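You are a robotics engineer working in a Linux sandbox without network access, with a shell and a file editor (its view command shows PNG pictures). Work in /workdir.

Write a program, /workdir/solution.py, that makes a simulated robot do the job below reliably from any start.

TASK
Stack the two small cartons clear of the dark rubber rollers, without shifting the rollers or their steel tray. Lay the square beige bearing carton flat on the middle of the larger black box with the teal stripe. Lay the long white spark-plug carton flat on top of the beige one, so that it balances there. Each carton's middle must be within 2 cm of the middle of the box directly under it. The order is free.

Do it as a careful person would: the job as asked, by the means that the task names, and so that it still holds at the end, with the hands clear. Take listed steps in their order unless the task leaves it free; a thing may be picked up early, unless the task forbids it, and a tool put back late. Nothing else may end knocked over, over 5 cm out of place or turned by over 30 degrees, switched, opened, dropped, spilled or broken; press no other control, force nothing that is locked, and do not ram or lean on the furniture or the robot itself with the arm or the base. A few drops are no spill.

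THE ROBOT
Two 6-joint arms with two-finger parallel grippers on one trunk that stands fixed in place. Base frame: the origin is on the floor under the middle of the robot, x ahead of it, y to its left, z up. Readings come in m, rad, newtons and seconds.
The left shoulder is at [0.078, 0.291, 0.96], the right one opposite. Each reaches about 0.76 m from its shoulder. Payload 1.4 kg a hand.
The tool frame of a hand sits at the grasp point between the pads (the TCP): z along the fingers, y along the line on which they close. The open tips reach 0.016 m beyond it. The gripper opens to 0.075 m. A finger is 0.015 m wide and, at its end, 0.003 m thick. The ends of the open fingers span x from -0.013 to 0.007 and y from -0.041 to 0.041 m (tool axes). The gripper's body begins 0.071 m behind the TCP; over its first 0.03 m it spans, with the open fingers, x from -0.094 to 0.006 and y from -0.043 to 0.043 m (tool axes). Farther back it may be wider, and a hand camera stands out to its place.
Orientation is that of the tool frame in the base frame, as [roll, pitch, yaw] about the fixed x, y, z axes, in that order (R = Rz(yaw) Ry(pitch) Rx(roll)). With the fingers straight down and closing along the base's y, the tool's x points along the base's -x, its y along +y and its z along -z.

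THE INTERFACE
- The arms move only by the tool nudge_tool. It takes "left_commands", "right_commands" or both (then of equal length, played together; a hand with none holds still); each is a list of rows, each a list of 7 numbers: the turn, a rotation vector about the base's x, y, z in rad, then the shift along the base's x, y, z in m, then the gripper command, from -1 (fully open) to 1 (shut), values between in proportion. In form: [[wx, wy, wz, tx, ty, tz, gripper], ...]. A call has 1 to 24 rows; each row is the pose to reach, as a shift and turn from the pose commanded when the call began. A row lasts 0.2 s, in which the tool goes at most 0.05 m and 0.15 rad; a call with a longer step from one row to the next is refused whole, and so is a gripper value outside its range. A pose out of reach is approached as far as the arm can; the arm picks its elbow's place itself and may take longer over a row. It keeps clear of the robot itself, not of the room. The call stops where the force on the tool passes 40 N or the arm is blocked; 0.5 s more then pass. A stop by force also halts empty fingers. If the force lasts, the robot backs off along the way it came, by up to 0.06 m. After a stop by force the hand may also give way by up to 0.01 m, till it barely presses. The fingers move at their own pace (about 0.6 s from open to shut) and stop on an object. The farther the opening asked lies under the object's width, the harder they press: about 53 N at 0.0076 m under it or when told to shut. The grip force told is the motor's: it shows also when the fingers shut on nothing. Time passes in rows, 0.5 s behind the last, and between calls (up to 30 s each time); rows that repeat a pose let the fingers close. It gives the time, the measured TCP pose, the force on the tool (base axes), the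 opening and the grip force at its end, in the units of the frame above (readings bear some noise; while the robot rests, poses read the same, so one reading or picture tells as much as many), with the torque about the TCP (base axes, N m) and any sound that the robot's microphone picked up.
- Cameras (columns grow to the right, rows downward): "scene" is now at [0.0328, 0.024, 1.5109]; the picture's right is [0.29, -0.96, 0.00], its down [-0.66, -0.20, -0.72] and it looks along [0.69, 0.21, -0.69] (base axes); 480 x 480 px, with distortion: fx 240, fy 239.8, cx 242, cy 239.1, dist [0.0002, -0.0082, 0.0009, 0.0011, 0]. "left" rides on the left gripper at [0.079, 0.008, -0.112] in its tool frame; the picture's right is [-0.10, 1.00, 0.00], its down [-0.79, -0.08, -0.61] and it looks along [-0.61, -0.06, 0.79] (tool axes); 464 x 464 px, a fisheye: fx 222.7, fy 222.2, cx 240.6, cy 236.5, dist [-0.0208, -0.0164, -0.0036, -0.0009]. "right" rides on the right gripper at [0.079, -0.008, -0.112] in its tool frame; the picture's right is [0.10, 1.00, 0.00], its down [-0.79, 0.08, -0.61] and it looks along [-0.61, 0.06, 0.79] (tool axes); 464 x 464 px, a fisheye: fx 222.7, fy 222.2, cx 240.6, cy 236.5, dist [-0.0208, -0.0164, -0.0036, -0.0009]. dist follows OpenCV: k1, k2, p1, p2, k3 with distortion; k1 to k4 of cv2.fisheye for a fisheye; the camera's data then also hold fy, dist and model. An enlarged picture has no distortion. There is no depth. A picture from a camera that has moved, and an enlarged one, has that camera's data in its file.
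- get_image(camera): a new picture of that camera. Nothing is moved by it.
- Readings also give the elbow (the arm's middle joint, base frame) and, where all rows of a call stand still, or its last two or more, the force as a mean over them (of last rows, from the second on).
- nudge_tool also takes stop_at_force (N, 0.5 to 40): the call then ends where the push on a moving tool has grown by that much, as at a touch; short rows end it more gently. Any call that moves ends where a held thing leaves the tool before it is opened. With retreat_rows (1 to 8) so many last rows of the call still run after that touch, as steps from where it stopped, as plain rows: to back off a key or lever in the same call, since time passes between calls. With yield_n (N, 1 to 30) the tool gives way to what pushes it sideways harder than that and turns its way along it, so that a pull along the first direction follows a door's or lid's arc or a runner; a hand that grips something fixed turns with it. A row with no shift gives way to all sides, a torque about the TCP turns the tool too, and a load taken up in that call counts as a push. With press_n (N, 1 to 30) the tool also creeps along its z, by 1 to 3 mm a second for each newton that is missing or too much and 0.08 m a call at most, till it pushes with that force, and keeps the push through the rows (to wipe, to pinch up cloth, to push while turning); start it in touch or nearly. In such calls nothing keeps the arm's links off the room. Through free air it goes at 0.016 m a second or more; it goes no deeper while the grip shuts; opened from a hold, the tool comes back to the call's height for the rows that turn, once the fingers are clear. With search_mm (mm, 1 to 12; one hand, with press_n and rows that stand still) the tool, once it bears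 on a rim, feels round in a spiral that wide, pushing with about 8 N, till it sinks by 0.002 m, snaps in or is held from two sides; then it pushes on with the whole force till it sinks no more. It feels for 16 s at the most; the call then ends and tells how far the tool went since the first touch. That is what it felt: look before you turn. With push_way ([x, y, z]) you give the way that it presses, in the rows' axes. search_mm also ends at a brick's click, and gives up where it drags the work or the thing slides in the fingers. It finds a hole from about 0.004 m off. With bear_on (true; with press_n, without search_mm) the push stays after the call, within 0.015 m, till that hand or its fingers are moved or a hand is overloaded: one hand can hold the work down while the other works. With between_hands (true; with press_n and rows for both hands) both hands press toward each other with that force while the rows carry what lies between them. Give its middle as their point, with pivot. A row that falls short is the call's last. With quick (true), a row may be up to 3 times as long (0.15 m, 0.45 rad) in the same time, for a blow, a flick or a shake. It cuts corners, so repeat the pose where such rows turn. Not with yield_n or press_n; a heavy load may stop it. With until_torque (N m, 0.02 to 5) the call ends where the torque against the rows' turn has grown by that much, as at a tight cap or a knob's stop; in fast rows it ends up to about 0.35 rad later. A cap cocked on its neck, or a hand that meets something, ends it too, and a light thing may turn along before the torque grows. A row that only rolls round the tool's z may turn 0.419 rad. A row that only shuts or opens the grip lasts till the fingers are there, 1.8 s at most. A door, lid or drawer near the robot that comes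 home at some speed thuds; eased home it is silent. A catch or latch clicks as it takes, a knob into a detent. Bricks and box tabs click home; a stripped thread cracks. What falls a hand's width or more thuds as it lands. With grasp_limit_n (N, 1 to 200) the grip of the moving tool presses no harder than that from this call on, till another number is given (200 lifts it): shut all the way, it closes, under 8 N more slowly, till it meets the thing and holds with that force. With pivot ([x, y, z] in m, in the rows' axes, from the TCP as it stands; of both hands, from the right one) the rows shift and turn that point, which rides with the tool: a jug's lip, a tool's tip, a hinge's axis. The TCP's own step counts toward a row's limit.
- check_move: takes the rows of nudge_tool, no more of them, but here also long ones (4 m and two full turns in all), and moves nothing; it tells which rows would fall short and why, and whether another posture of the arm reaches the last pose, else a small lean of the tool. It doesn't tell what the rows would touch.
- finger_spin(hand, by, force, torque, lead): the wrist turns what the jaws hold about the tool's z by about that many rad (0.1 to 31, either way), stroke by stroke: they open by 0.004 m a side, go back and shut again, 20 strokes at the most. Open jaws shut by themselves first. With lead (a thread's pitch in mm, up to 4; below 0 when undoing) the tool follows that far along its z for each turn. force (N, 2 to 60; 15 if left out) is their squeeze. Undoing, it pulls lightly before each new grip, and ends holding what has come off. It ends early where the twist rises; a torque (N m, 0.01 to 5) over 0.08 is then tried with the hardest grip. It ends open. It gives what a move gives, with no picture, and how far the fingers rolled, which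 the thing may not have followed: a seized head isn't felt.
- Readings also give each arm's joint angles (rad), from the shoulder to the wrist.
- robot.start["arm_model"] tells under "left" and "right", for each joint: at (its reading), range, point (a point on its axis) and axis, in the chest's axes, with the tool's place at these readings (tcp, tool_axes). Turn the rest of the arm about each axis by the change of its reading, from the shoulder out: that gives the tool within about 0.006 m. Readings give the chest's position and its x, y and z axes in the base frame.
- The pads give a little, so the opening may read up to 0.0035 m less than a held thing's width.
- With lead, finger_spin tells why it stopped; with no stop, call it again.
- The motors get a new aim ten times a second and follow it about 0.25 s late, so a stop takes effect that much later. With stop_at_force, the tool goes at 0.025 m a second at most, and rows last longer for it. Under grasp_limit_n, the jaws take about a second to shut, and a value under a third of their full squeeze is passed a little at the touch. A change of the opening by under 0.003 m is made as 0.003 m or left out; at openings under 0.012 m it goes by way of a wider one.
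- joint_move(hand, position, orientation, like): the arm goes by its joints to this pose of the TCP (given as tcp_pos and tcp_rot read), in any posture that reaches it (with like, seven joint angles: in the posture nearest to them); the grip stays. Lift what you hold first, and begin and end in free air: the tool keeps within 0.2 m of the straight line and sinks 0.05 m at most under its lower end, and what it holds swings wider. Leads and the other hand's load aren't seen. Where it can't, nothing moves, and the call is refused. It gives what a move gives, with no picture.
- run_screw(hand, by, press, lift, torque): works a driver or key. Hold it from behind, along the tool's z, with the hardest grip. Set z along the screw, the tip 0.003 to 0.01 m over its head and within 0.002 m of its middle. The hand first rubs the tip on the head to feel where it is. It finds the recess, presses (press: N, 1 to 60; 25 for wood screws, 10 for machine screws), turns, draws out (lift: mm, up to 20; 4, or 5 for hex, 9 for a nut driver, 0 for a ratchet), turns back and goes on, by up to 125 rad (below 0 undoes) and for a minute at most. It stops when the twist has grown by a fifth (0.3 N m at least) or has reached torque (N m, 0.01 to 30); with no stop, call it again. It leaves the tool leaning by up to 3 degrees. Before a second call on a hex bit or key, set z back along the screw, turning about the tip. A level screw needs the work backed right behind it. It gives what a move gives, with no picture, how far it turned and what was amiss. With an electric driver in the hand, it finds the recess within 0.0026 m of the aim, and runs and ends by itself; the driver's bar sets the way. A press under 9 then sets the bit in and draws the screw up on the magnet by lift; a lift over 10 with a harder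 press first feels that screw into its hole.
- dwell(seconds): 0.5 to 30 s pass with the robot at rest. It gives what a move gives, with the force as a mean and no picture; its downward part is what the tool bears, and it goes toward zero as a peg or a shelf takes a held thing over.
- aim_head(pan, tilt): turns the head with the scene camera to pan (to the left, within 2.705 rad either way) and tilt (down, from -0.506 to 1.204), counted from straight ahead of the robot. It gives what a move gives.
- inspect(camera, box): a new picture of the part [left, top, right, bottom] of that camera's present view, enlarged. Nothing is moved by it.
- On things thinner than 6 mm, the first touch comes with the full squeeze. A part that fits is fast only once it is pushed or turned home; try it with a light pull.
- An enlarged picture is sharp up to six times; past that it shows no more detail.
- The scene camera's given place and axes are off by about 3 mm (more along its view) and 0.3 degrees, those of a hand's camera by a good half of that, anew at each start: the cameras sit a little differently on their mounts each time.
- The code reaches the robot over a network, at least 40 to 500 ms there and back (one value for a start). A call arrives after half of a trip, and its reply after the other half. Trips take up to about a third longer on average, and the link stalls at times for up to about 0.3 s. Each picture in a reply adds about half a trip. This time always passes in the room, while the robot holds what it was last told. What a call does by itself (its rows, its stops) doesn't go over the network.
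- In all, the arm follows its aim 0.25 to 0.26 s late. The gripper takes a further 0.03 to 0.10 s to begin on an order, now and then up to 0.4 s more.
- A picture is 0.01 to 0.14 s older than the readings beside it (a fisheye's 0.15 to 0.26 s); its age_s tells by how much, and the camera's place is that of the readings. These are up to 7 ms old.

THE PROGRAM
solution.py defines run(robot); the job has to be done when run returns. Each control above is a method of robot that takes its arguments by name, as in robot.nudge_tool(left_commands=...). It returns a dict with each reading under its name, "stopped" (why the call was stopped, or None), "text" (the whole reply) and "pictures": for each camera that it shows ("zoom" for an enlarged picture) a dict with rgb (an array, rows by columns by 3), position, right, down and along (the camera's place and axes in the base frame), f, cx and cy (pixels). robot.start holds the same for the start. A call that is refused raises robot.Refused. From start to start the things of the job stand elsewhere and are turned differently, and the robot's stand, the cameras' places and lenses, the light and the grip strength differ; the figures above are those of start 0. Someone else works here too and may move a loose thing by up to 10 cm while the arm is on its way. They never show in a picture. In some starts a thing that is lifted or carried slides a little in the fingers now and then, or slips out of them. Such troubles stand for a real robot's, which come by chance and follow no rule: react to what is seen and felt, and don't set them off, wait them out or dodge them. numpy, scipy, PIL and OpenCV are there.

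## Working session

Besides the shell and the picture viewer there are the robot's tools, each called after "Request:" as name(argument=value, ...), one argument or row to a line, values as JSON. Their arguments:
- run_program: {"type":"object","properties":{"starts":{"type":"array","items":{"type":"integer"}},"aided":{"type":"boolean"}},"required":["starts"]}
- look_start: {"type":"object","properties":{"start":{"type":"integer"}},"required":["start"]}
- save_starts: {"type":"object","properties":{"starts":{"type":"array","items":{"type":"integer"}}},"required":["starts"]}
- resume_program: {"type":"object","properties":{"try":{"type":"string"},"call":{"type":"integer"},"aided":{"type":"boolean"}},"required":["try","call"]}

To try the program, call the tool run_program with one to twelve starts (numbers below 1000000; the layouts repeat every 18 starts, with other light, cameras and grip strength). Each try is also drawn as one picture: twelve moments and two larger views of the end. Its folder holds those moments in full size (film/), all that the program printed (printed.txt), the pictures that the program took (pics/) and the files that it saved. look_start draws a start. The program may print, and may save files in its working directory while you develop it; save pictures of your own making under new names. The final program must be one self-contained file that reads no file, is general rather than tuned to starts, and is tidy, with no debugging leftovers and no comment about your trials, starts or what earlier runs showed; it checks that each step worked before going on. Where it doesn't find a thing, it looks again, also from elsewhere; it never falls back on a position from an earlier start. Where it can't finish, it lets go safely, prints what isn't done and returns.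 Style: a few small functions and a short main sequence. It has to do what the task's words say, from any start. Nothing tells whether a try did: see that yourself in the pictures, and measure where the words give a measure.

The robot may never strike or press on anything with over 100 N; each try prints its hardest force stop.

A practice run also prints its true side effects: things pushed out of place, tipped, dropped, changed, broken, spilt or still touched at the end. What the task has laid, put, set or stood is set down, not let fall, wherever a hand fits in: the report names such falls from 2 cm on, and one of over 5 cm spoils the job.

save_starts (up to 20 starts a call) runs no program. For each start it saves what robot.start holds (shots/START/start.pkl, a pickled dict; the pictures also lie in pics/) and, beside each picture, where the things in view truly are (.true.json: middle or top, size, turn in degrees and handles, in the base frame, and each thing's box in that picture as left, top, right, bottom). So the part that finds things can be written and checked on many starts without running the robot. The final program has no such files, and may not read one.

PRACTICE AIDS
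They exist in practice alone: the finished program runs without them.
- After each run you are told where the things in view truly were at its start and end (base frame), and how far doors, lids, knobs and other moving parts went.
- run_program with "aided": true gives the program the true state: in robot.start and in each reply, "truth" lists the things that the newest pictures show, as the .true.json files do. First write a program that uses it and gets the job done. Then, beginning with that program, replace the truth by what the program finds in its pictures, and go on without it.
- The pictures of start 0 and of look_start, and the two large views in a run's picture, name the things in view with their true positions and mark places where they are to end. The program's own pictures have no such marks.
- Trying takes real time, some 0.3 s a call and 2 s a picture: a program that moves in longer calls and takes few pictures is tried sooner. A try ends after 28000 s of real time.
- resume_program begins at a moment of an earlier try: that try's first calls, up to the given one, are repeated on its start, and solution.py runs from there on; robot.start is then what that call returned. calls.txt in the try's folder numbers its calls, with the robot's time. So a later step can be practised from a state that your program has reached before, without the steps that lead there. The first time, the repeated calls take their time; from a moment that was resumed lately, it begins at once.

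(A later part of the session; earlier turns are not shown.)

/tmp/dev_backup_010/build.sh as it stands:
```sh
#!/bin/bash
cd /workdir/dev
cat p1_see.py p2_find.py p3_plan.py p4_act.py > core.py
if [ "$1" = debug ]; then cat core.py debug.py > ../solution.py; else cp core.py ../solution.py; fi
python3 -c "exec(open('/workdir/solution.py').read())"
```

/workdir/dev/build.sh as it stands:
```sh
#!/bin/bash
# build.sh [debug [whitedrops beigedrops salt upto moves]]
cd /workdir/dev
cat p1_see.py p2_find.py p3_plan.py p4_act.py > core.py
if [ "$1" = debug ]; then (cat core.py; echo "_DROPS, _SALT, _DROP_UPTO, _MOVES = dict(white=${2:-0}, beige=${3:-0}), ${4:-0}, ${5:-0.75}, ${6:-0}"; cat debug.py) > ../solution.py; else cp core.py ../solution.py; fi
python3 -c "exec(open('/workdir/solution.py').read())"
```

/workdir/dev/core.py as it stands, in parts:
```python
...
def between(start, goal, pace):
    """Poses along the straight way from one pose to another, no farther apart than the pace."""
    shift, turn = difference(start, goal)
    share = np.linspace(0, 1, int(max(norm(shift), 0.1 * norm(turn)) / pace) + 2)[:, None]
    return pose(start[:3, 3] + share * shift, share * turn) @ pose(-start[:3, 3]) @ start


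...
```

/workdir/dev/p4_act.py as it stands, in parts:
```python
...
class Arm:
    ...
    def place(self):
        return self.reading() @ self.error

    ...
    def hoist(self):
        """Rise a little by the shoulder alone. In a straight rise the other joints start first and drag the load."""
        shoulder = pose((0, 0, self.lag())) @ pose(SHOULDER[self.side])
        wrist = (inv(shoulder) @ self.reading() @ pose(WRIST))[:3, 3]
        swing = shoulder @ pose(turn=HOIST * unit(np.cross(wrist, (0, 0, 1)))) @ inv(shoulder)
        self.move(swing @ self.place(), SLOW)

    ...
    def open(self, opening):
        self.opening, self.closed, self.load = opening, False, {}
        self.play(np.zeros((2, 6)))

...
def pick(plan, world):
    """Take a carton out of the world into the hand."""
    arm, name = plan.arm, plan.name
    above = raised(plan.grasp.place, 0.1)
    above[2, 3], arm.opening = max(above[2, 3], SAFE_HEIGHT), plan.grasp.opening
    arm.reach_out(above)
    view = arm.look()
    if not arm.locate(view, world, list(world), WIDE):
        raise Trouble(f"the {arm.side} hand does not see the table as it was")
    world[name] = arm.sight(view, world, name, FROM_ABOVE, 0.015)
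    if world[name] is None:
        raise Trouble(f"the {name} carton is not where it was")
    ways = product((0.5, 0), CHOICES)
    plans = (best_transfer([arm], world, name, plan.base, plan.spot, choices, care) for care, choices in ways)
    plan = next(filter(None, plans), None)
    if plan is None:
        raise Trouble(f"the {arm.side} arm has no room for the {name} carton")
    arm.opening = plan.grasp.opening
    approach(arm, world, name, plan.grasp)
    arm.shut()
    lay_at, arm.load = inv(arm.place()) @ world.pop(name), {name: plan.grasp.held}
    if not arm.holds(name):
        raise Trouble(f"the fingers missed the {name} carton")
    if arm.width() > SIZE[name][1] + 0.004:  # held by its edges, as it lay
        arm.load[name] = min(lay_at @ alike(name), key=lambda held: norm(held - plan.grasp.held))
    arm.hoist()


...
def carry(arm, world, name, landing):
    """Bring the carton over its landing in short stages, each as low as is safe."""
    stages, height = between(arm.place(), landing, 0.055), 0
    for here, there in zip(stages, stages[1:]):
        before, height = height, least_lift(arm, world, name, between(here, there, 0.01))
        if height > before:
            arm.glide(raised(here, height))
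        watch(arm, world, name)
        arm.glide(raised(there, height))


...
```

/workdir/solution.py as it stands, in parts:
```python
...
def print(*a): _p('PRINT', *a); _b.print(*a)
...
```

```bash
cd /workdir; python3 dev/liftcheck.py runs/040_* | cut -c1-170; for s in 81000 9 13; do echo == $s; grep -v ' find \| settle \| park to' runs/040_start$s/trace.txt | sed 's/  */ /g; s/\[ /[/g; s/\. / /g; s/\.\]/]/g' | grep -m1 -B2 -A12 ' shut ' | sed 's/ brake.*//' | cut -c1-160; done; cp dev/core.py solution.py
```

```text
040_start0 L0 tray 0 roller 0 | l J3 0.72 be slide [5 0] | l J3 0.95 wh slide [ 5 -2]
040_start13 L13 tray 0 roller 0 | l J3 0.80 be slide [ 8 -1] | l J3 1.10 wh slide [4 1]
040_start14 L14 tray 0 roller 0 | l J3 0.77 be slide [4 1] | l J3 0.96 wh slide [ 1 -2]
040_start4 L4 tray 0 roller 0 | l J3 0.67 be slide [ 2 -1] | l J3 0.94 wh slide [2 3]
040_start7002 L0 tray 0 roller 0 | l J3 0.72 be slide [5 0] | l J3 1.02 wh slide [4 4]
040_start81000 L0 tray 0 roller 0 | l J3 0.66 be slide [2 2] | l J3 0.99 wh slide [4 0]
040_start81006 L6 tray 0 roller 0 | r J3 1.09 wh slide [0 0] | r J3 0.74 be slide [ 1 -2] | r J3 2.13 wh slide [-4 -1]
040_start9 L9 tray 0 roller 0 | r J3 0.88 be slide [9 1] | l J3 1.02 wh slide [4 2]
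== 81000
 40s #20 l approach to [631.2 -21.7 851.7] hd -10 tl 51 x1 off [0 -0.9 3.7] 0.5 lag 10 w 75.2 F [-3.4 2.3 0.7]
 42s #21 l approach to [632.9 -22 851.2] hd -10 tl 52 x1 off [-1.6 0.6 -4 ] 0.7 lag 6 w 75.2 F [-5.9 3.5 0.9]
 shut 0.058 14.1
 50s #23 l hoist to [640.6 -26.6 895.4] hd -10 tl 56 x1 off [-4.6 3.2 -24.3] 3.0 lag -17 w 57.2 F [-0.4 0.5 -2.8]
 53s #24 l carry to [619.3 -16.1 926.9] hd -10 tl 53 x1 off [2.3 -0.1 -0.9] 0.3 lag -18 w 57.2 F [2.1 -1.5 -2.3]
 truth beari [634 -14 918] -5/19
 v5 check_hold beige 0.55 d [2.1 0 2.2] [0.9 0 2.9]
 v5 locate all 0.53 d [1.3 -1.6 0.7] [0.3 -0.1 -0.2]
 57s #27 l carry to [601.9 31.7 924.2] hd -8 tl 56 x1 off [-2.8 -2.2 3.1] 0.3 lag -15 w 57.2 F [3.9 -3 -1.7]
 truth beari [612 30 920] -2/16
 v6 check_hold beige 0.60 d [-0.9 1.1 -0.3] [-1.3 -0 2.7]
 v6 locate all 0.49 d [1.6 1 0.5] [0 -0 0.1]
 62s #30 l carry to [596.9 77.2 886.7] hd -5 tl 60 x1 off [1.1 -0.7 2.9] 0.3 lag -12 w 57.2 F [4.1 -2.3 -2.1]
 64s #31 l carry to [595.1 77.5 894.7] hd -5 tl 60 x1 off [0.8 0.1 -0 ] 0.5 lag -12 w 57.2 F [4.2 -2.1 -1.2]
 truth beari [610 82 889] 1/11
== 9
 38s #26 r approach to [630.3 -66.1 856.3] hd -9 tl 53 x1 off [-2.6 0.1 0.1] 0.6 lag 6 w 75.0 F [-5.8 -3.8 0.8]
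 39s #27 r approach to [629.9 -66.5 850 ] hd -9 tl 53 x1 off [0.4 0.8 -0.6] 0.2 lag 5 w 75.0 F [-6.7 -3 0.6]
 shut 0.0554 8.0
 48s #29 r hoist to [637.9 -62 893.3] hd -9 tl 56 x1 off [-4.5 -1.5 -25.1] 2.7 lag -19 w 55.4 F [2.2 1.9 -2.6]
 49s #30 r carry to [627.9 -61.7 889.2] hd -9 tl 54 x1 off [1.5 -1.5 1.1] 0.1 lag -18 w 55.4 F [-7.4 -5.3 -3.5]
 truth beari [649 -66 880] -6/19
 v7 check_hold beige 0.66 d [8.8 1.3 0.8] [-0.2 -0 2.3]
 v7 locate all 0.49 d [3.2 0.3 -1.2] [0.1 -0.6 -1.2]
 53s #34 r carry to [626.7 -17.8 887.1] hd 1 tl 57 x1 off [1.8 -2.2 7.9] 1.0 lag -10 w 55.4 F [3.9 2.8 -0.7]
 55s #35 r carry to [614.4 -16.9 927.5] hd 1 tl 57 x1 off [0.1 2 -9.5] 0.6 lag -19 w 55.4 F [0 -0.7 -2.9]
 truth beari [633 -12 907] 4/16
 v8 check_hold beige 0.65 d [1.1 0.1 0.3] [0.2 0 0.1]
 v8 locate all 0.54 d [1.5 -2.6 -1 ] [-0.3 0.1 0.5]
 58s #38 r carry to [613.6 24.4 919.9] hd 11 tl 60 x1 off [-0.5 -2 6.3] 0.8 lag -13 w 55.4 F [3.7 2.7 0.1]
 truth beari [630 28 917] 13/12
== 13
 32s #20 l approach to [625.9 -21 860.2] hd -10 tl 50 x1 off [-0.3 -0.5 -0.6] 0.1 lag 4 w 74.9 F [-7.1 3.6 0.4]
 34s #21 l approach to [628.3 -22 851.9] hd -10 tl 50 x1 off [-0.5 -0.1 -0.7] 0.1 lag 4 w 74.9 F [-7.6 3.9 -0.2]
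 shut 0.0549 15.0
 42s #23 l hoist to [636.3 -27 899 ] hd -11 tl 54 x1 off [-5 3.9 -25.8] 3.0 lag -21 w 54.9 F [-1.1 0.1 -3.6]
 44s #24 l carry to [609.7 -13.1 944 ] hd -11 tl 51 x1 off [3.6 -0.4 0.6] 0.5 lag -20 w 54.9 F [1 -1.3 -3 ]
 truth beari [637 -13 929] -10/19
 v5 check_hold beige 0.59 d [8.4 0.4 -1.4] [0.9 -0 1.7]
 v5 locate all 0.50 d [1.8 -1.9 -0.5] [0.5 -0.1 0.1]
 48s #27 l carry to [612.3 40.4 939.8] hd -14 tl 56 x1 off [-1.4 -2 4.7] 0.6 lag -15 w 54.9 F [6.1 -2.7 0 ]
 49s #28 l carry to [609 41.9 949.8] hd -14 tl 56 x1 off [2.2 -0.9 2.1] 0.6 lag -13 w 54.9 F [5.3 -3.5 -0.3]
 truth beari [634 37 939] -13/14
 v6 check_hold beige 0.60 d [0.2 0.6 -0.1] [-0.1 -0 0.4]
 v6 locate all 0.47 d [1.6 0.8 0.4] [-0.4 0.1 -0.1]
 53s #31 l carry to [611.3 95 947.4] hd -17 tl 60 x1 off [-2.8 0.9 -1.3] 0.7 lag -15 w 54.9 F [4 -2.3 -0.4]
 truth beari [632 92 934] -14/11
```

```bash
cd /workdir/dev; python3 - <<'E'
p=open('p4_act.py').read()
old='''key=lambda held: norm(held - plan.grasp.held))
    arm.hoist()
'''
assert old in p; p=p.replace(old,"key=lambda held: norm(held - plan.grasp.held))\n")
old='''    stages, height = between(arm.place(), landing, 0.055), 0
'''
assert old in p; p=p.replace(old,old+"    arm.hoist()\n")
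open('p4_act.py','w').write(p)
E
./build.sh debug
```

```text
(no output)
```

Request:
run_program(
  starts=[81000,13,9,5,16,12,11,17],
  aided=true,
)

```text
start 81000: the program ran to its end; ended at 205 s after 113 calls; force stops 0; side effects: none; picture: runs/041_start81000/film.png
truly, at the start (base frame, m): bearing box middle [0.643, -0.022, 0.842], turned 0.0 degrees; brake shoe box middle [0.585, 0.178, 0.82], turned -124.0 degrees; spark plug box middle [0.537, -0.04, 0.85], turned 0.0 degrees; blast air valve middle [0.338, 0.43, 0.935], turned to -0.0 degrees (shut 0.0, open 90.0); handlebar grip middle [0.57, -0.077, 0.819], turned 0.0 degrees; handlebar grip middle [0.57, -0.04, 0.819], turned 0.0 degrees; steel parts tray middle [0.57, -0.04, 0.812], turned 0.0 degrees; handlebar grip middle [0.57, -0.003, 0.819], turned 0.0 degrees; filter press door middle [0.724, 0.087, 0.934], turned to 0.0 degrees (shut 0.0, open 110.0)
truly, at the end (base frame, m): bearing box middle [0.59, 0.178, 0.85], turned -1.0 degrees; brake shoe box middle [0.585, 0.178, 0.82], turned -124.0 degrees; spark plug box middle [0.589, 0.179, 0.874], turned -11.0 degrees
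truly, parts that move: blast air valve turns from 0 (shut) to 90 (open) degrees: -0 at the start, -0 to -0 on the way, -0 at the end; filter press door turns from 0 (shut) to 110 (open) degrees: 0 at the start, 0 to 0 on the way, 0 at the end; filter press key slides from 0 (shut) to 4 (open) mm: -0 at the start, -0 to -0 on the way, -0 at the end; filter press ram slides from 0 (shut) to 155 (open) mm: 0 at the start, 0 to 0 on the way, 0 at the end; waste oil bucket handle turns from 93 (shut) to -93 (open) degrees: 93 at the start, 93 to 93 on the way, 93 at the end
Both cartons are stacked on the black box.

start 13: the program ran to its end; ended at 156 s after 100 calls; force stops 0; side effects: none; picture: runs/041_start13/film.png
truly, at the start (base frame, m): bearing box middle [0.643, -0.022, 0.842], turned 0.0 degrees; brake shoe box middle [0.652, 0.136, 0.82], turned 98.0 degrees; spark plug box middle [0.537, -0.04, 0.85], turned 0.0 degrees; blast air valve middle [0.338, 0.43, 0.935], turned to -0.0 degrees (shut 0.0, open 90.0); handlebar grip middle [0.57, -0.077, 0.819], turned 0.0 degrees; handlebar grip middle [0.57, -0.04, 0.819], turned 0.0 degrees; steel parts tray middle [0.57, -0.04, 0.812], turned 0.0 degrees; handlebar grip middle [0.57, -0.003, 0.819], turned 0.0 degrees; filter press door middle [0.724, 0.087, 0.934], turned to 0.0 degrees (shut 0.0, open 110.0)
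truly, at the end (base frame, m): bearing box middle [0.652, 0.137, 0.85], turned -19.0 degrees; brake shoe box middle [0.652, 0.136, 0.82], turned 98.0 degrees; spark plug box middle [0.651, 0.14, 0.874], turned -20.0 degrees
truly, parts that move: blast air valve turns from 0 (shut) to 90 (open) degrees: -0 at the start, -0 to -0 on the way, -0 at the end; filter press door turns from 0 (shut) to 110 (open) degrees: 0 at the start, 0 to 0 on the way, 0 at the end; filter press key slides from 0 (shut) to 4 (open) mm: -0 at the start, -0 to -0 on the way, -0 at the end; filter press ram slides from 0 (shut) to 155 (open) mm: 0 at the start, 0 to 0 on the way, 0 at the end; waste oil bucket handle turns from 93 (shut) to -93 (open) degrees: 93 at the start, 93 to 93 on the way, 93 at the end
Both cartons are stacked on the black box.

start 9: the program ran to its end; ended at 161 s after 107 calls; force stops 0; side effects: none; picture: runs/041_start9/film.png
truly, at the start (base frame, m): bearing box middle [0.643, -0.072, 0.842], turned 0.0 degrees; brake shoe box middle [0.636, 0.122, 0.82], turned -171.0 degrees; spark plug box middle [0.537, -0.09, 0.85], turned 0.0 degrees; blast air valve middle [0.338, 0.38, 0.935], turned to -0.0 degrees (shut 0.0, open 90.0); handlebar grip middle [0.57, -0.127, 0.819], turned 0.0 degrees; handlebar grip middle [0.57, -0.09, 0.819], turned 0.0 degrees; steel parts tray middle [0.57, -0.09, 0.812], turned 0.0 degrees; handlebar grip middle [0.57, -0.053, 0.819], turned 0.0 degrees; filter press door middle [0.724, 0.037, 0.934], turned to 0.0 degrees (shut 0.0, open 110.0)
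truly, at the end (base frame, m): bearing box middle [0.633, 0.121, 0.85], turned 40.0 degrees; brake shoe box middle [0.636, 0.122, 0.82], turned -171.0 degrees; spark plug box middle [0.63, 0.124, 0.874], turned -7.0 degrees; handlebar grip middle [0.57, -0.127, 0.819], turned 0.0 degrees
truly, parts that move: blast air valve turns from 0 (shut) to 90 (open) degrees: -0 at the start, -0 to -0 on the way, -0 at the end; filter press door turns from 0 (shut) to 110 (open) degrees: 0 at the start, 0 to 0 on the way, 0 at the end; filter press key slides from 0 (shut) to 4 (open) mm: -0 at the start, -0 to -0 on the way, -0 at the end; filter press ram slides from 0 (shut) to 155 (open) mm: 0 at the start, 0 to 0 on the way, 0 at the end; waste oil bucket handle turns from 93 (shut) to -93 (open) degrees: 93 at the start, 93 to 93 on the way, 93 at the end
Both cartons are stacked on the black box.

start 5: the program ran to its end; ended at 160 s after 106 calls; force stops 0; side effects: none; picture: runs/041_start5/film.png
truly, at the start (base frame, m): bearing box middle [0.643, -0.022, 0.842], turned 0.0 degrees; brake shoe box middle [0.658, 0.155, 0.82], turned 85.0 degrees; spark plug box middle [0.537, -0.04, 0.85], turned 0.0 degrees; handlebar grip middle [0.57, -0.077, 0.819], turned 0.0 degrees; blast air valve middle [0.338, 0.43, 0.935], turned to -0.0 degrees (shut 0.0, open 90.0); handlebar grip middle [0.57, -0.04, 0.819], turned 0.0 degrees; steel parts tray middle [0.57, -0.04, 0.812], turned 0.0 degrees; handlebar grip middle [0.57, -0.003, 0.819], turned 0.0 degrees; filter press door middle [0.724, 0.087, 0.934], turned to 0.0 degrees (shut 0.0, open 110.0); filter press key middle [0.726, 0.09, 1.13], slid to -0.0 (shut 0.0, open 0.004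)
truly, at the end (base frame, m): bearing box middle [0.659, 0.157, 0.85], turned -9.0 degrees; brake shoe box middle [0.658, 0.155, 0.82], turned 85.0 degrees; spark plug box middle [0.658, 0.158, 0.874], turned -9.0 degrees; blast air valve middle [0.338, 0.43, 0.935], turned to -0.0 degrees (shut 0.0, open 90.0)
truly, parts that move: blast air valve turns from 0 (shut) to 90 (open) degrees: -0 at the start, -0 to -0 on the way, -0 at the end; filter press door turns from 0 (shut) to 110 (open) degrees: 0 at the start, 0 to 0 on the way, 0 at the end; filter press key slides from 0 (shut) to 4 (open) mm: -0 at the start, -0 to -0 on the way, -0 at the end; filter press ram slides from 0 (shut) to 155 (open) mm: 0 at the start, 0 to 0 on the way, 0 at the end; waste oil bucket handle turns from 93 (shut) to -93 (open) degrees: 93 at the start, 93 to 93 on the way, 93 at the end
Both cartons are stacked on the black box.

start 16: the program ran to its end; ended at 224 s after 153 calls; force stops 0; side effects: none; picture: runs/041_start16/film.png
truly, at the start (base frame, m): bearing box middle [0.693, -0.072, 0.842], turned 0.0 degrees; brake shoe box middle [0.624, 0.137, 0.82], turned -56.0 degrees; spark plug box middle [0.587, -0.09, 0.85], turned 0.0 degrees; blast air valve middle [0.388, 0.38, 0.935], turned to -0.0 degrees (shut 0.0, open 90.0); handlebar grip middle [0.62, -0.127, 0.819], turned 0.0 degrees; handlebar grip middle [0.62, -0.09, 0.819], turned 0.0 degrees; steel parts tray middle [0.62, -0.09, 0.812], turned 0.0 degrees; handlebar grip middle [0.62, -0.053, 0.819], turned 0.0 degrees
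truly, at the end (base frame, m): bearing box middle [0.624, 0.137, 0.85], turned 19.0 degrees; brake shoe box middle [0.624, 0.137, 0.82], turned -56.0 degrees; spark plug box middle [0.622, 0.135, 0.874], turned 40.0 degrees; blast air valve middle [0.388, 0.38, 0.935], turned to -0.0 degrees (shut 0.0, open 90.0)
truly, parts that move: blast air valve turns from 0 (shut) to 90 (open) degrees: -0 at the start, -0 to -0 on the way, -0 at the end; filter press door turns from 0 (shut) to 110 (open) degrees: 0 at the start, 0 to 0 on the way, 0 at the end; filter press key slides from 0 (shut) to 4 (open) mm: -0 at the start, -0 to -0 on the way, -0 at the end; filter press ram slides from 0 (shut) to 155 (open) mm: 0 at the start, 0 to 0 on the way, 0 at the end; waste oil bucket handle turns from 93 (shut) to -93 (open) degrees: 93 at the start, 93 to 93 on the way, 93 at the end
Both cartons are stacked on the black box.

start 12: the program ran to its end; ended at 156 s after 104 calls; force stops 0; side effects: none; picture: runs/041_start12/film.png
truly, at the start (base frame, m): bearing box middle [0.643, 0.028, 0.842], turned 0.0 degrees; brake shoe box middle [0.557, 0.194, 0.82], turned -2.0 degrees; spark plug box middle [0.537, 0.01, 0.85], turned 0.0 degrees; blast air valve middle [0.338, 0.48, 0.935], turned to -0.0 degrees (shut 0.0, open 90.0); handlebar grip middle [0.57, 0.047, 0.819], turned 0.0 degrees; handlebar grip middle [0.57, 0.01, 0.819], turned 0.0 degrees; handlebar grip middle [0.57, -0.027, 0.819], turned 0.0 degrees; steel parts tray middle [0.57, 0.01, 0.812], turned 0.0 degrees; filter press door middle [0.724, 0.137, 0.934], turned to 0.0 degrees (shut 0.0, open 110.0)
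truly, at the end (base frame, m): bearing box middle [0.557, 0.197, 0.85], turned -10.0 degrees; brake shoe box middle [0.557, 0.194, 0.82], turned -2.0 degrees; spark plug box middle [0.557, 0.199, 0.874], turned -9.0 degrees; blast air valve middle [0.338, 0.48, 0.935], turned to -0.0 degrees (shut 0.0, open 90.0)
truly, parts that move: blast air valve turns from 0 (shut) to 90 (open) degrees: -0 at the start, -0 to -0 on the way, -0 at the end; filter press door turns from 0 (shut) to 110 (open) degrees: 0 at the start, 0 to 0 on the way, 0 at the end; filter press key slides from 0 (shut) to 4 (open) mm: -0 at the start, -0 to -0 on the way, -0 at the end; filter press ram slides from 0 (shut) to 155 (open) mm: 0 at the start, 0 to 0 on the way, 0 at the end; waste oil bucket handle turns from 93 (shut) to -93 (open) degrees: 93 at the start, 93 to 93 on the way, 93 at the end
Both cartons are stacked on the black box.

start 11: the program ran to its end; ended at 252 s after 161 calls; force stops 0; side effects: none; picture: runs/041_start11/film.png
truly, at the start (base frame, m): bearing box middle [0.643, -0.072, 0.842], turned 0.0 degrees; brake shoe box middle [0.546, 0.092, 0.82], turned 138.0 degrees; spark plug box middle [0.537, -0.09, 0.85], turned 0.0 degrees; blast air valve middle [0.338, 0.38, 0.935], turned to -0.0 degrees (shut 0.0, open 90.0); handlebar grip middle [0.57, -0.127, 0.819], turned 0.0 degrees; handlebar grip middle [0.57, -0.09, 0.819], turned 0.0 degrees; steel parts tray middle [0.57, -0.09, 0.812], turned 0.0 degrees; handlebar grip middle [0.57, -0.053, 0.819], turned 0.0 degrees; filter press door middle [0.724, 0.037, 0.934], turned to 0.0 degrees (shut 0.0, open 110.0); filter press key middle [0.726, 0.04, 1.13], slid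 to -0.0 (shut 0.0, open 0.004)
truly, at the end (base frame, m): bearing box middle [0.543, 0.092, 0.85], turned 30.0 degrees; brake shoe box middle [0.546, 0.092, 0.82], turned 138.0 degrees; spark plug box middle [0.543, 0.09, 0.874], turned 40.0 degrees; blast air valve middle [0.338, 0.38, 0.935], turned to -0.0 degrees (shut 0.0, open 90.0); handlebar grip middle [0.57, -0.127, 0.819], turned 0.0 degrees
truly, parts that move: blast air valve turns from 0 (shut) to 90 (open) degrees: -0 at the start, -0 to -0 on the way, -0 at the end; filter press door turns from 0 (shut) to 110 (open) degrees: 0 at the start, 0 to 0 on the way, 0 at the end; filter press key slides from 0 (shut) to 4 (open) mm: -0 at the start, -0 to -0 on the way, -0 at the end; filter press ram slides from 0 (shut) to 155 (open) mm: 0 at the start, 0 to 0 on the way, 0 at the end; waste oil bucket handle turns from 93 (shut) to -93 (open) degrees: 93 at the start, 93 to 93 on the way, 93 at the end
Both cartons are stacked on the black box.

start 17: the program ran to its end; ended at 251 s after 137 calls; force stops 0; side effects: none; picture: runs/041_start17/film.png
truly, at the start (base frame, m): bearing box middle [0.643, -0.022, 0.842], turned 0.0 degrees; brake shoe box middle [0.544, 0.141, 0.82], turned 126.0 degrees; spark plug box middle [0.537, -0.04, 0.85], turned 0.0 degrees; blast air valve middle [0.338, 0.43, 0.935], turned to -0.0 degrees (shut 0.0, open 90.0); handlebar grip middle [0.57, -0.077, 0.819], turned 0.0 degrees; handlebar grip middle [0.57, -0.04, 0.819], turned 0.0 degrees; steel parts tray middle [0.57, -0.04, 0.812], turned 0.0 degrees; handlebar grip middle [0.57, -0.003, 0.819], turned 0.0 degrees; filter press door middle [0.724, 0.087, 0.934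], turned to 0.0 degrees (shut 0.0, open 110.0)
truly, at the end (base frame, m): bearing box middle [0.548, 0.143, 0.85], turned -20.0 degrees; brake shoe box middle [0.544, 0.141, 0.82], turned 126.0 degrees; spark plug box middle [0.547, 0.142, 0.874], turned 49.0 degrees
truly, parts that move: blast air valve turns from 0 (shut) to 90 (open) degrees: -0 at the start, -0 to -0 on the way, -0 at the end; filter press door turns from 0 (shut) to 110 (open) degrees: 0 at the start, 0 to 0 on the way, 0 at the end; filter press key slides from 0 (shut) to 4 (open) mm: -0 at the start, -0 to -0 on the way, -0 at the end; filter press ram slides from 0 (shut) to 155 (open) mm: 0 at the start, 0 to 0 on the way, 0 at the end; waste oil bucket handle turns from 93 (shut) to -93 (open) degrees: 93 at the start, 93 to 93 on the way, 93 at the end
Looking again: the left arm was stopped in row 22 (left hand): the held thing left the tool; the commanded pose is now the measured one.
Both cartons are stacked on the black box.
```

```bash
cd /workdir; cp dev/core.py solution.py; python3 dev/liftcheck.py runs/041_* | cut -c1-170; python3 - <<'E'
import glob,pickle,numpy as np
for f in sorted(glob.glob('runs/029_*/log.pkl')+glob.glob('runs/041_*/log.pkl')):
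    L,_=pickle.load(open(f,'rb')); z=[]
    for e in L:
        if e['kind']=='call' and e['name']=='get_image':
            for t in e['reply'].get('truth') or []:
                if 'bearing' in t['name'] and t['centre'][2]>.856: z.append(int(t['centre'][2]*1000))
    print(f.split('/')[1],z)
E
grep -v ' find \| settle \| park to' runs/041_start11/trace.txt | grep 'STEP\|WORLD' | sed 's/  */ /g' | cut -c1-170; grep -v ' find \| settle \| park to' runs/041_start17/trace.txt | sed 's/  */ /g; s/\[ /[/g; s/\. / /g; s/\.\]/]/g' | grep -m1 -B6 -A10 'held thing' | sed 's/ handl.*//' | cut -c1-190
```

```text
041_start11 L11 tray 0 roller 0 | r J3 1.37 wh slide [0 3] | r J3 0.86 be slide [0 0] | r J3 2.17 wh slide [ 4 -1]
041_start12 L12 tray 0 roller 0 | l J3 0.96 be slide [-1 -2] | l J3 1.02 wh slide [1 3]
041_start13 L13 tray 0 roller 0 | l J3 0.75 be slide [3 0] | l J3 1.11 wh slide [3 2]
041_start16 L16 tray 0 roller 0 | r J3 1.23 wh slide [1 2] | r J3 0.78 be slide [-2 -1] | r J3 1.78 wh slide [ 4 -1]
041_start17 L17 tray 0 roller 1 | l J3 0.92 be slide [ 3 -2] | l J3 0.99 | r J3 1.90 wh slide [ 3 -5]
041_start5 L5 tray 0 roller 0 | l J3 0.73 be slide [ 1 -1] | l J3 1.14 wh slide [2 1]
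041_start81000 L0 tray 0 roller 0 | l J3 0.62 be slide [7 2] | l J3 1.01 wh slide [ 1 -2]
041_start9 L9 tray 0 roller 0 | r J3 0.84 be slide [3 3] | l J3 0.99 wh slide [2 1]
029_start0 [881, 891, 889, 888, 890, 866]
029_start1 [875, 889, 884, 889, 870]
029_start14 [887, 903, 887, 892, 892, 866]
029_start15 [891, 898, 877, 878, 887, 866]
029_start17 [879, 888, 884, 887, 884, 865]
029_start3 [866, 879, 877, 878, 885, 895, 865]
029_start8 [881, 900, 888, 885, 889, 867]
029_start9 [889, 903, 898, 909, 897, 863]
041_start11 [872, 885, 878, 883, 885, 864]
041_start12 [889, 889, 888, 890, 888, 866]
041_start13 [915, 915, 915, 895, 869]
041_start16 [879, 877, 880, 899, 897, 868]
041_start17 [895, 892, 886, 888, 885, 868]
041_start5 [877, 881, 887, 889, 886, 868]
041_start81000 [889, 888, 895, 890, 895, 864]
041_start9 [887, 890, 895, 899, 896, 862]
WORLD black [552.9 90.2 820. ] tray [578.2 -94.4 812.5] beige [653.2 -75.7 840.2] [-92. -2. -20.] white [544.4 -93.4 850. ] [180. 0. 0.]
STEP ('right', 'white', array([ 509.9, -248.6, 800. ])) table cost 0.1 open 56 rel [180. 0. 0.] left err [0. 0. 0.] [0. 0. 0.] right err [0. 0. 0.] [0. 0. 0.]
WORLD black [552.8 90.3 820. ] tray [578. -93.8 812.5] beige [653.7 -75.6 840.4] [177. -21. 2.] white [ 509.6 -248.6 814. ] [-170. 0. 0.]
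STEP ('right', 'beige', array([552.8, 90.3, 840. ])) black cost 0.8 open 75 rel [180. 0. 0.] left err [0. 0. 0.] [0. 0. 0.] right err [-1.1 -7. 3.1] [-1.5 0.6 3.2]
WORLD black [552.7 90. 820. ] tray [578. -94.2 812.5] beige [549. 90.1 850. ] [-150. 0. 0.] white [ 509.6 -248.6 814. ] [-170. 0. 0.]
STEP ('right', 'white', array([549. , 90.1, 860. ])) beige cost 0.0 open 56 rel [180. 0. 0.] left err [0. 0. 0.] [0. 0. 0.] right err [ 8.8 -7.6 4.9] [-1.5 1.3 1.7]
WORLD black [552.8 90. 820. ] tray [578. -94.1 812.5] white [549.4 88. 874. ] [40. 0. 0.] beige [548.3 89.7 850. ] [29. 0. 0.]
 110s #63 l approach to [519.5 -42.1 890.5] hd -1 tl 38 x1 off [-2 0.9 -5.2] 0.5 lag 3 w 55.4 F [-4.2 3.1 -0.4]
 truth beari [548 143 850] -20/0 brake [544 141 820] 126/0 spark [537 -40 850] 0/0
 v15 sight white 0.62 d [-0.7 0.7 -0.9] [-0 -0.3 -0.3]
 114s #66 l approach to [522.5 -42.3 869.9] hd -1 tl 38 x1 off [-1 0.8 -0.1] 0.4 lag 3 w 55.4 F [-4.4 2.5 -0.2]
 116s #67 l approach to [524.3 -42.4 861.7] hd -1 tl 38 x1 off [0.3 0.1 1.6] 0.1 lag 4 w 55.4 F [-4.1 4 -0.2]
 shut 0.0277 10.8
 STOPPED stopped in row 22 (left hand): the held thing left the tool; the commanded pose is now the measured one
 126s #69 l hoist to [529.8 -46.8 902.1] hd -1 tl 41 x1 off [-0.7 0 -13.7] 1.3 lag 0 w 10.9 F [0.4 1.4 0.1]
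PRINT Looking again: the left arm was stopped in row 22 (left hand): the held thing left the tool; the commanded pose is now the measured one.
 truth beari [548 143 850] -20/0 brake [544 141 820] 126/0 spark [538 -58 844] 0/45
 stack False beige 0.00 white 0.20 loose 0.63
 144s #77 l hand_views to [330 130 1000] hd -14 tl 29 x1 off [-6.2 4.3 -0.4] 1.3 lag -0 w 56.4 F [-2.7 2.6 -2.1]
 146s #78 l hand_views to [450.6 -13.4 960 ] hd -14 tl 28 x1 off [2.8 -3.1 4.4] 1.3 lag 4 w 56.4 F [-4.5 5.3 -2.4]
 truth beari [548 143 850] -20/0 brake [544 141 820] 126/0 spark [538 -58 844] 0/45
 v18 locate all 0.53 d [-1.5 -0.1 1.7] [0 -0.7 0.7]
 157s #84 r hand_views to [330 -170 1000] hd 14 tl 29 x1 off [-1.9 -2.4 -0.7] 0.5 lag -1 w 74.9 F [-0.8 -2.4 0.4]
 159s #85 r hand_views to [450.6 -93.4 960 ] hd 14 tl 28 x1 off [0 1.1 2.6] 0.8 lag 2 w 74.9 F [-4 -3.5 -2.8]
```

```bash
cd /workdir/dev; for f in p1_see p2_find p3_plan p4_act; do cp $f.py old/${f}_v024.py; done; cp core.py old/solution_v024_clean.py; ./build.sh debug 1 1 5
```

```text
(no output)
```

Request:
run_program(
  starts=[0,1,2,3,7,8,10,15],
  aided=true,
)

```text
start 0: the program ran to its end; ended at 384 s after 225 calls; force stops 0; side effects: none; picture: runs/042_start0/film.png
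truly, at the start (base frame, m): bearing box middle [0.643, -0.022, 0.842], turned 0.0 degrees; brake shoe box middle [0.585, 0.178, 0.82], turned -124.0 degrees; spark plug box middle [0.537, -0.04, 0.85], turned 0.0 degrees; blast air valve middle [0.338, 0.43, 0.935], turned to -0.0 degrees (shut 0.0, open 90.0); handlebar grip middle [0.57, -0.003, 0.819], turned 0.0 degrees; handlebar grip middle [0.57, -0.04, 0.819], turned 0.0 degrees; steel parts tray middle [0.57, -0.04, 0.812], turned 0.0 degrees; handlebar grip middle [0.57, -0.077, 0.819], turned 0.0 degrees; filter press door middle [0.724, 0.087, 0.934], turned to 0.0 degrees (shut 0.0, open 110.0)
truly, at the end (base frame, m): bearing box middle [0.584, 0.182, 0.85], turned 80.0 degrees; brake shoe box middle [0.585, 0.178, 0.82], turned -124.0 degrees; spark plug box middle [0.584, 0.184, 0.874], turned -10.0 degrees
truly, parts that move: blast air valve turns from 0 (shut) to 90 (open) degrees: -0 at the start, -0 to -0 on the way, -0 at the end; filter press door turns from 0 (shut) to 110 (open) degrees: 0 at the start, 0 to 0 on the way, 0 at the end; filter press key slides from 0 (shut) to 4 (open) mm: -0 at the start, -0 to -0 on the way, -0 at the end; filter press ram slides from 0 (shut) to 155 (open) mm: 0 at the start, 0 to 0 on the way, 0 at the end; waste oil bucket handle turns from 93 (shut) to -93 (open) degrees: 93 at the start, 93 to 93 on the way, 93 at the end
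Looking again: the beige carton is no longer in the hand.
Looking again: the white carton is no longer in the hand.
Both cartons are stacked on the black box.

start 1: the program ran to its end; ended at 545 s after 257 calls; force stops 0; side effects: none; picture: runs/042_start1/film.png
truly, at the start (base frame, m): bearing box middle [0.643, 0.028, 0.842], turned 0.0 degrees; brake shoe box middle [0.616, 0.183, 0.82], turned -116.0 degrees; spark plug box middle [0.537, 0.01, 0.85], turned 0.0 degrees; blast air valve middle [0.338, 0.48, 0.935], turned to -0.0 degrees (shut 0.0, open 90.0); handlebar grip middle [0.57, -0.027, 0.819], turned 0.0 degrees; handlebar grip middle [0.57, 0.01, 0.819], turned 0.0 degrees; steel parts tray middle [0.57, 0.01, 0.812], turned 0.0 degrees; handlebar grip middle [0.57, 0.047, 0.819], turned 0.0 degrees
truly, at the end (base frame, m): bearing box middle [0.615, 0.185, 0.85], turned -8.0 degrees; brake shoe box middle [0.616, 0.183, 0.82], turned -116.0 degrees; spark plug box middle [0.609, 0.188, 0.874], turned -10.0 degrees; blast air valve middle [0.338, 0.48, 0.935], turned to -0.0 degrees (shut 0.0, open 90.0)
truly, parts that move: blast air valve turns from 0 (shut) to 90 (open) degrees: -0 at the start, -0 to -0 on the way, -0 at the end; filter press door turns from 0 (shut) to 110 (open) degrees: 0 at the start, 0 to 0 on the way, 0 at the end; filter press key slides from 0 (shut) to 4 (open) mm: -0 at the start, -0 to -0 on the way, -0 at the end; filter press ram slides from 0 (shut) to 155 (open) mm: 0 at the start, 0 to 0 on the way, 0 at the end; waste oil bucket handle turns from 93 (shut) to -93 (open) degrees: 93 at the start, 93 to 93 on the way, 93 at the end
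Looking again: the beige carton is no longer in the hand.
Looking again: the left arm was stopped in row 3 (left hand): the held thing left the tool; the commanded pose is now the measured one.
Looking again: the white carton is no longer in the hand.
Both cartons are stacked on the black box.

start 2: the program ran to its end; ended at 640 s after 343 calls; force stops 0; side effects: none; picture: runs/042_start2/film.png
truly, at the start (base frame, m): bearing box middle [0.643, -0.072, 0.842], turned 0.0 degrees; brake shoe box middle [0.596, 0.163, 0.82], turned 75.0 degrees; spark plug box middle [0.537, -0.09, 0.85], turned 0.0 degrees; blast air valve middle [0.338, 0.38, 0.935], turned to -0.0 degrees (shut 0.0, open 90.0); handlebar grip middle [0.57, -0.053, 0.819], turned 0.0 degrees; handlebar grip middle [0.57, -0.09, 0.819], turned 0.0 degrees; steel parts tray middle [0.57, -0.09, 0.812], turned 0.0 degrees; handlebar grip middle [0.57, -0.127, 0.819], turned 0.0 degrees; filter press door middle [0.724, 0.037, 0.934], turned to 0.0 degrees (shut 0.0, open 110.0)
truly, at the end (base frame, m): bearing box middle [0.594, 0.165, 0.85], turned 10.0 degrees; brake shoe box middle [0.596, 0.163, 0.82], turned 75.0 degrees; spark plug box middle [0.594, 0.165, 0.874], turned 9.0 degrees; handlebar grip middle [0.57, -0.127, 0.819], turned 0.0 degrees
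truly, parts that move: blast air valve turns from 0 (shut) to 90 (open) degrees: -0 at the start, -0 to -0 on the way, -0 at the end; filter press door turns from 0 (shut) to 110 (open) degrees: 0 at the start, 0 to 0 on the way, 0 at the end; filter press key slides from 0 (shut) to 4 (open) mm: -0 at the start, -0 to -0 on the way, -0 at the end; filter press ram slides from 0 (shut) to 155 (open) mm: 0 at the start, 0 to 0 on the way, 0 at the end; waste oil bucket handle turns from 93 (shut) to -93 (open) degrees: 93 at the start, 93 to 93 on the way, 93 at the end
Looking again: the beige carton is no longer in the hand.
Looking again: the left arm was stopped in row 5 (left hand): the held thing left the tool; the commanded pose is now the measured one.
Looking again: the left arm was stopped in row 5 (left hand): the held thing left the tool; the commanded pose is now the measured one.
Looking again: the white carton is no longer in the hand.
Both cartons are stacked on the black box.

start 3: the program ran to its end; ended at 601 s after 320 calls; force stops 0; side effects: none; picture: runs/042_start3/film.png
truly, at the start (base frame, m): bearing box middle [0.693, -0.072, 0.842], turned 0.0 degrees; brake shoe box middle [0.583, 0.162, 0.82], turned 91.0 degrees; spark plug box middle [0.587, -0.09, 0.85], turned 0.0 degrees; blast air valve middle [0.388, 0.38, 0.935], turned to -0.0 degrees (shut 0.0, open 90.0); handlebar grip middle [0.62, -0.127, 0.819], turned 0.0 degrees; handlebar grip middle [0.62, -0.09, 0.819], turned 0.0 degrees; steel parts tray middle [0.62, -0.09, 0.812], turned 0.0 degrees; handlebar grip middle [0.62, -0.053, 0.819], turned 0.0 degrees
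truly, at the end (base frame, m): bearing box middle [0.581, 0.157, 0.85], turned 72.0 degrees; brake shoe box middle [0.583, 0.162, 0.82], turned 91.0 degrees; spark plug box middle [0.58, 0.157, 0.874], turned 50.0 degrees; blast air valve middle [0.388, 0.38, 0.935], turned to -0.0 degrees (shut 0.0, open 90.0)
truly, parts that move: blast air valve turns from 0 (shut) to 90 (open) degrees: -0 at the start, -0 to -0 on the way, -0 at the end; filter press door turns from 0 (shut) to 110 (open) degrees: 0 at the start, 0 to 0 on the way, 0 at the end; filter press key slides from 0 (shut) to 4 (open) mm: -0 at the start, -0 to -0 on the way, -0 at the end; filter press ram slides from 0 (shut) to 155 (open) mm: 0 at the start, 0 to 0 on the way, 0 at the end; waste oil bucket handle turns from 93 (shut) to -93 (open) degrees: 93 at the start, 93 to 93 on the way, 93 at the end
Looking again: the beige carton is no longer in the hand.
Looking again: the left arm was stopped in row 4 (left hand): the held thing left the tool; the commanded pose is now the measured one.
Looking again: the white carton is no longer in the hand.
Both cartons are stacked on the black box.

start 7: the program ran to its end; ended at 465 s after 266 calls; force stops 0; side effects: none; picture: runs/042_start7/film.png
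truly, at the start (base frame, m): bearing box middle [0.643, -0.022, 0.842], turned 0.0 degrees; brake shoe box middle [0.563, 0.175, 0.82], turned -134.0 degrees; spark plug box middle [0.537, -0.04, 0.85], turned 0.0 degrees; blast air valve middle [0.338, 0.43, 0.935], turned to -0.0 degrees (shut 0.0, open 90.0); handlebar grip middle [0.57, -0.003, 0.819], turned 0.0 degrees; handlebar grip middle [0.57, -0.04, 0.819], turned 0.0 degrees; steel parts tray middle [0.57, -0.04, 0.812], turned 0.0 degrees; handlebar grip middle [0.57, -0.077, 0.819], turned 0.0 degrees; filter press door middle [0.724, 0.087, 0.934], turned to 0.0 degrees (shut 0.0, open 110.0)
truly, at the end (base frame, m): bearing box middle [0.565, 0.174, 0.85], turned -10.0 degrees; brake shoe box middle [0.563, 0.175, 0.82], turned -134.0 degrees; spark plug box middle [0.565, 0.175, 0.874], turned -10.0 degrees; blast air valve middle [0.338, 0.43, 0.935], turned to -0.0 degrees (shut 0.0, open 90.0)
truly, parts that move: blast air valve turns from 0 (shut) to 90 (open) degrees: -0 at the start, -0 to -0 on the way, -0 at the end; filter press door turns from 0 (shut) to 110 (open) degrees: 0 at the start, 0 to 0 on the way, 0 at the end; filter press key slides from 0 (shut) to 4 (open) mm: -0 at the start, -0 to -0 on the way, -0 at the end; filter press ram slides from 0 (shut) to 155 (open) mm: 0 at the start, 0 to 0 on the way, 0 at the end; waste oil bucket handle turns from 93 (shut) to -93 (open) degrees: 93 at the start, 93 to 93 on the way, 93 at the end
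Looking again: the beige carton is no longer in the hand.
Looking again: the beige carton is not where it was.
Looking again: the white carton is no longer in the hand.
Both cartons are stacked on the black box.

start 8: the program ran to its end; ended at 375 s after 224 calls; force stops 0; side effects: none; picture: runs/042_start8/film.png
truly, at the start (base frame, m): bearing box middle [0.643, -0.022, 0.842], turned 0.0 degrees; brake shoe box middle [0.528, 0.124, 0.82], turned -15.0 degrees; spark plug box middle [0.537, -0.04, 0.85], turned 0.0 degrees; blast air valve middle [0.338, 0.43, 0.935], turned to -0.0 degrees (shut 0.0, open 90.0); handlebar grip middle [0.57, -0.077, 0.819], turned 0.0 degrees; handlebar grip middle [0.57, -0.04, 0.819], turned 0.0 degrees; steel parts tray middle [0.57, -0.04, 0.812], turned 0.0 degrees; handlebar grip middle [0.57, -0.003, 0.819], turned 0.0 degrees; filter press door middle [0.724, 0.087, 0.934], turned to 0.0 degrees (shut 0.0, open 110.0)
truly, at the end (base frame, m): bearing box middle [0.528, 0.125, 0.85], turned 72.0 degrees; brake shoe box middle [0.528, 0.124, 0.82], turned -15.0 degrees; spark plug box middle [0.529, 0.128, 0.874], turned 41.0 degrees
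truly, parts that move: blast air valve turns from 0 (shut) to 90 (open) degrees: -0 at the start, -0 to -0 on the way, -0 at the end; filter press door turns from 0 (shut) to 110 (open) degrees: 0 at the start, 0 to 0 on the way, 0 at the end; filter press key slides from 0 (shut) to 4 (open) mm: -0 at the start, -0 to -0 on the way, -0 at the end; filter press ram slides from 0 (shut) to 155 (open) mm: 0 at the start, 0 to 0 on the way, 0 at the end; waste oil bucket handle turns from 93 (shut) to -93 (open) degrees: 93 at the start, 93 to 93 on the way, 93 at the end
Looking again: the beige carton is no longer in the hand.
Looking again: the white carton is no longer in the hand.
Both cartons are stacked on the black box.

start 10: the program ran to its end; ended at 968 s after 453 calls; force stops 0; side effects: none; picture: runs/042_start10/film.png
truly, at the start (base frame, m): bearing box middle [0.643, -0.022, 0.842], turned 0.0 degrees; brake shoe box middle [0.582, 0.179, 0.82], turned -22.0 degrees; spark plug box middle [0.537, -0.04, 0.85], turned 0.0 degrees; blast air valve middle [0.338, 0.43, 0.935], turned to -0.0 degrees (shut 0.0, open 90.0); handlebar grip middle [0.57, -0.077, 0.819], turned 0.0 degrees; handlebar grip middle [0.57, -0.04, 0.819], turned 0.0 degrees; steel parts tray middle [0.57, -0.04, 0.812], turned 0.0 degrees; handlebar grip middle [0.57, -0.003, 0.819], turned 0.0 degrees; filter press door middle [0.724, 0.087, 0.934], turned to 0.0 degrees (shut 0.0, open 110.0)
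truly, at the end (base frame, m): bearing box middle [0.622, 0.084, 0.81], turned -3.0 degrees; brake shoe box middle [0.582, 0.179, 0.82], turned -21.0 degrees; spark plug box middle [0.537, -0.04, 0.85], turned 0.0 degrees
truly, parts that move: blast air valve turns from 0 (shut) to 90 (open) degrees: -0 at the start, -0 to -0 on the way, -0 at the end; filter press door turns from 0 (shut) to 110 (open) degrees: 0 at the start, 0 to 0 on the way, 0 at the end; filter press key slides from 0 (shut) to 4 (open) mm: -0 at the start, -0 to -0 on the way, -0 at the end; filter press ram slides from 0 (shut) to 155 (open) mm: 0 at the start, 0 to 0 on the way, 0 at the end; waste oil bucket handle turns from 93 (shut) to -93 (open) degrees: 93 at the start, 93 to 93 on the way, 93 at the end
Looking again: the beige carton is no longer in the hand.
Looking again: the beige carton is not where it was.
Looking again: the beige carton is not where it was.
Looking again: the left arm was stopped in row 6 (left hand): the arm was blocked; the commanded pose is now the measured one.
Looking again: the beige carton is not where it was.
Looking again: the beige carton is not where it was.
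Looking again: the left arm was stopped in row 8 (left hand): the arm was blocked; the commanded pose is now the measured one.
Looking again: the left arm was stopped in row 8 (left hand): the arm was blocked; the commanded pose is now the measured one.
Looking again: the left arm was stopped in row 8 (left hand): the arm was blocked; the commanded pose is now the measured one.
Looking again: the left arm was stopped in row 8 (left hand): the arm was blocked; the commanded pose is now the measured one.
Looking again: the beige carton is not where it was.
Looking again: the left arm was stopped in row 5 (left hand): the arm was blocked; the commanded pose is now the measured one.
Not done: the beige carton does not lie on the middle of the black box.
Not done: the white carton does not lie on the middle of the beige box.

start 15: the program ran to its end; ended at 588 s after 350 calls; force stops 0; side effects: none; picture: runs/042_start15/film.png
truly, at the start (base frame, m): bearing box middle [0.643, -0.072, 0.842], turned 0.0 degrees; brake shoe box middle [0.557, 0.135, 0.82], turned 51.0 degrees; spark plug box middle [0.537, -0.09, 0.85], turned 0.0 degrees; blast air valve middle [0.338, 0.38, 0.935], turned to -0.0 degrees (shut 0.0, open 90.0); handlebar grip middle [0.57, -0.127, 0.819], turned 0.0 degrees; handlebar grip middle [0.57, -0.09, 0.819], turned 0.0 degrees; handlebar grip middle [0.57, -0.053, 0.819], turned 0.0 degrees; steel parts tray middle [0.57, -0.09, 0.812], turned 0.0 degrees; filter press door middle [0.724, 0.037, 0.934], turned to 0.0 degrees (shut 0.0, open 110.0)
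truly, at the end (base frame, m): bearing box middle [0.556, 0.137, 0.85], turned -42.0 degrees; brake shoe box middle [0.557, 0.135, 0.82], turned 51.0 degrees; spark plug box middle [0.551, 0.136, 0.874], turned 40.0 degrees; handlebar grip middle [0.567, -0.14, 0.819], turned -3.0 degrees
truly, parts that move: blast air valve turns from 0 (shut) to 90 (open) degrees: -0 at the start, -0 to -0 on the way, -0 at the end; filter press door turns from 0 (shut) to 110 (open) degrees: 0 at the start, 0 to 0 on the way, 0 at the end; filter press key slides from 0 (shut) to 4 (open) mm: -0 at the start, -0 to -0 on the way, -0 at the end; filter press ram slides from 0 (shut) to 155 (open) mm: 0 at the start, 0 to 0 on the way, 0 at the end; waste oil bucket handle turns from 93 (shut) to -93 (open) degrees: 93 at the start, 93 to 93 on the way, 93 at the end
Looking again: the beige carton is no longer in the hand.
Looking again: the fingers missed the beige carton.
Looking again: the white carton is no longer in the hand.
Both cartons are stacked on the black box.
```

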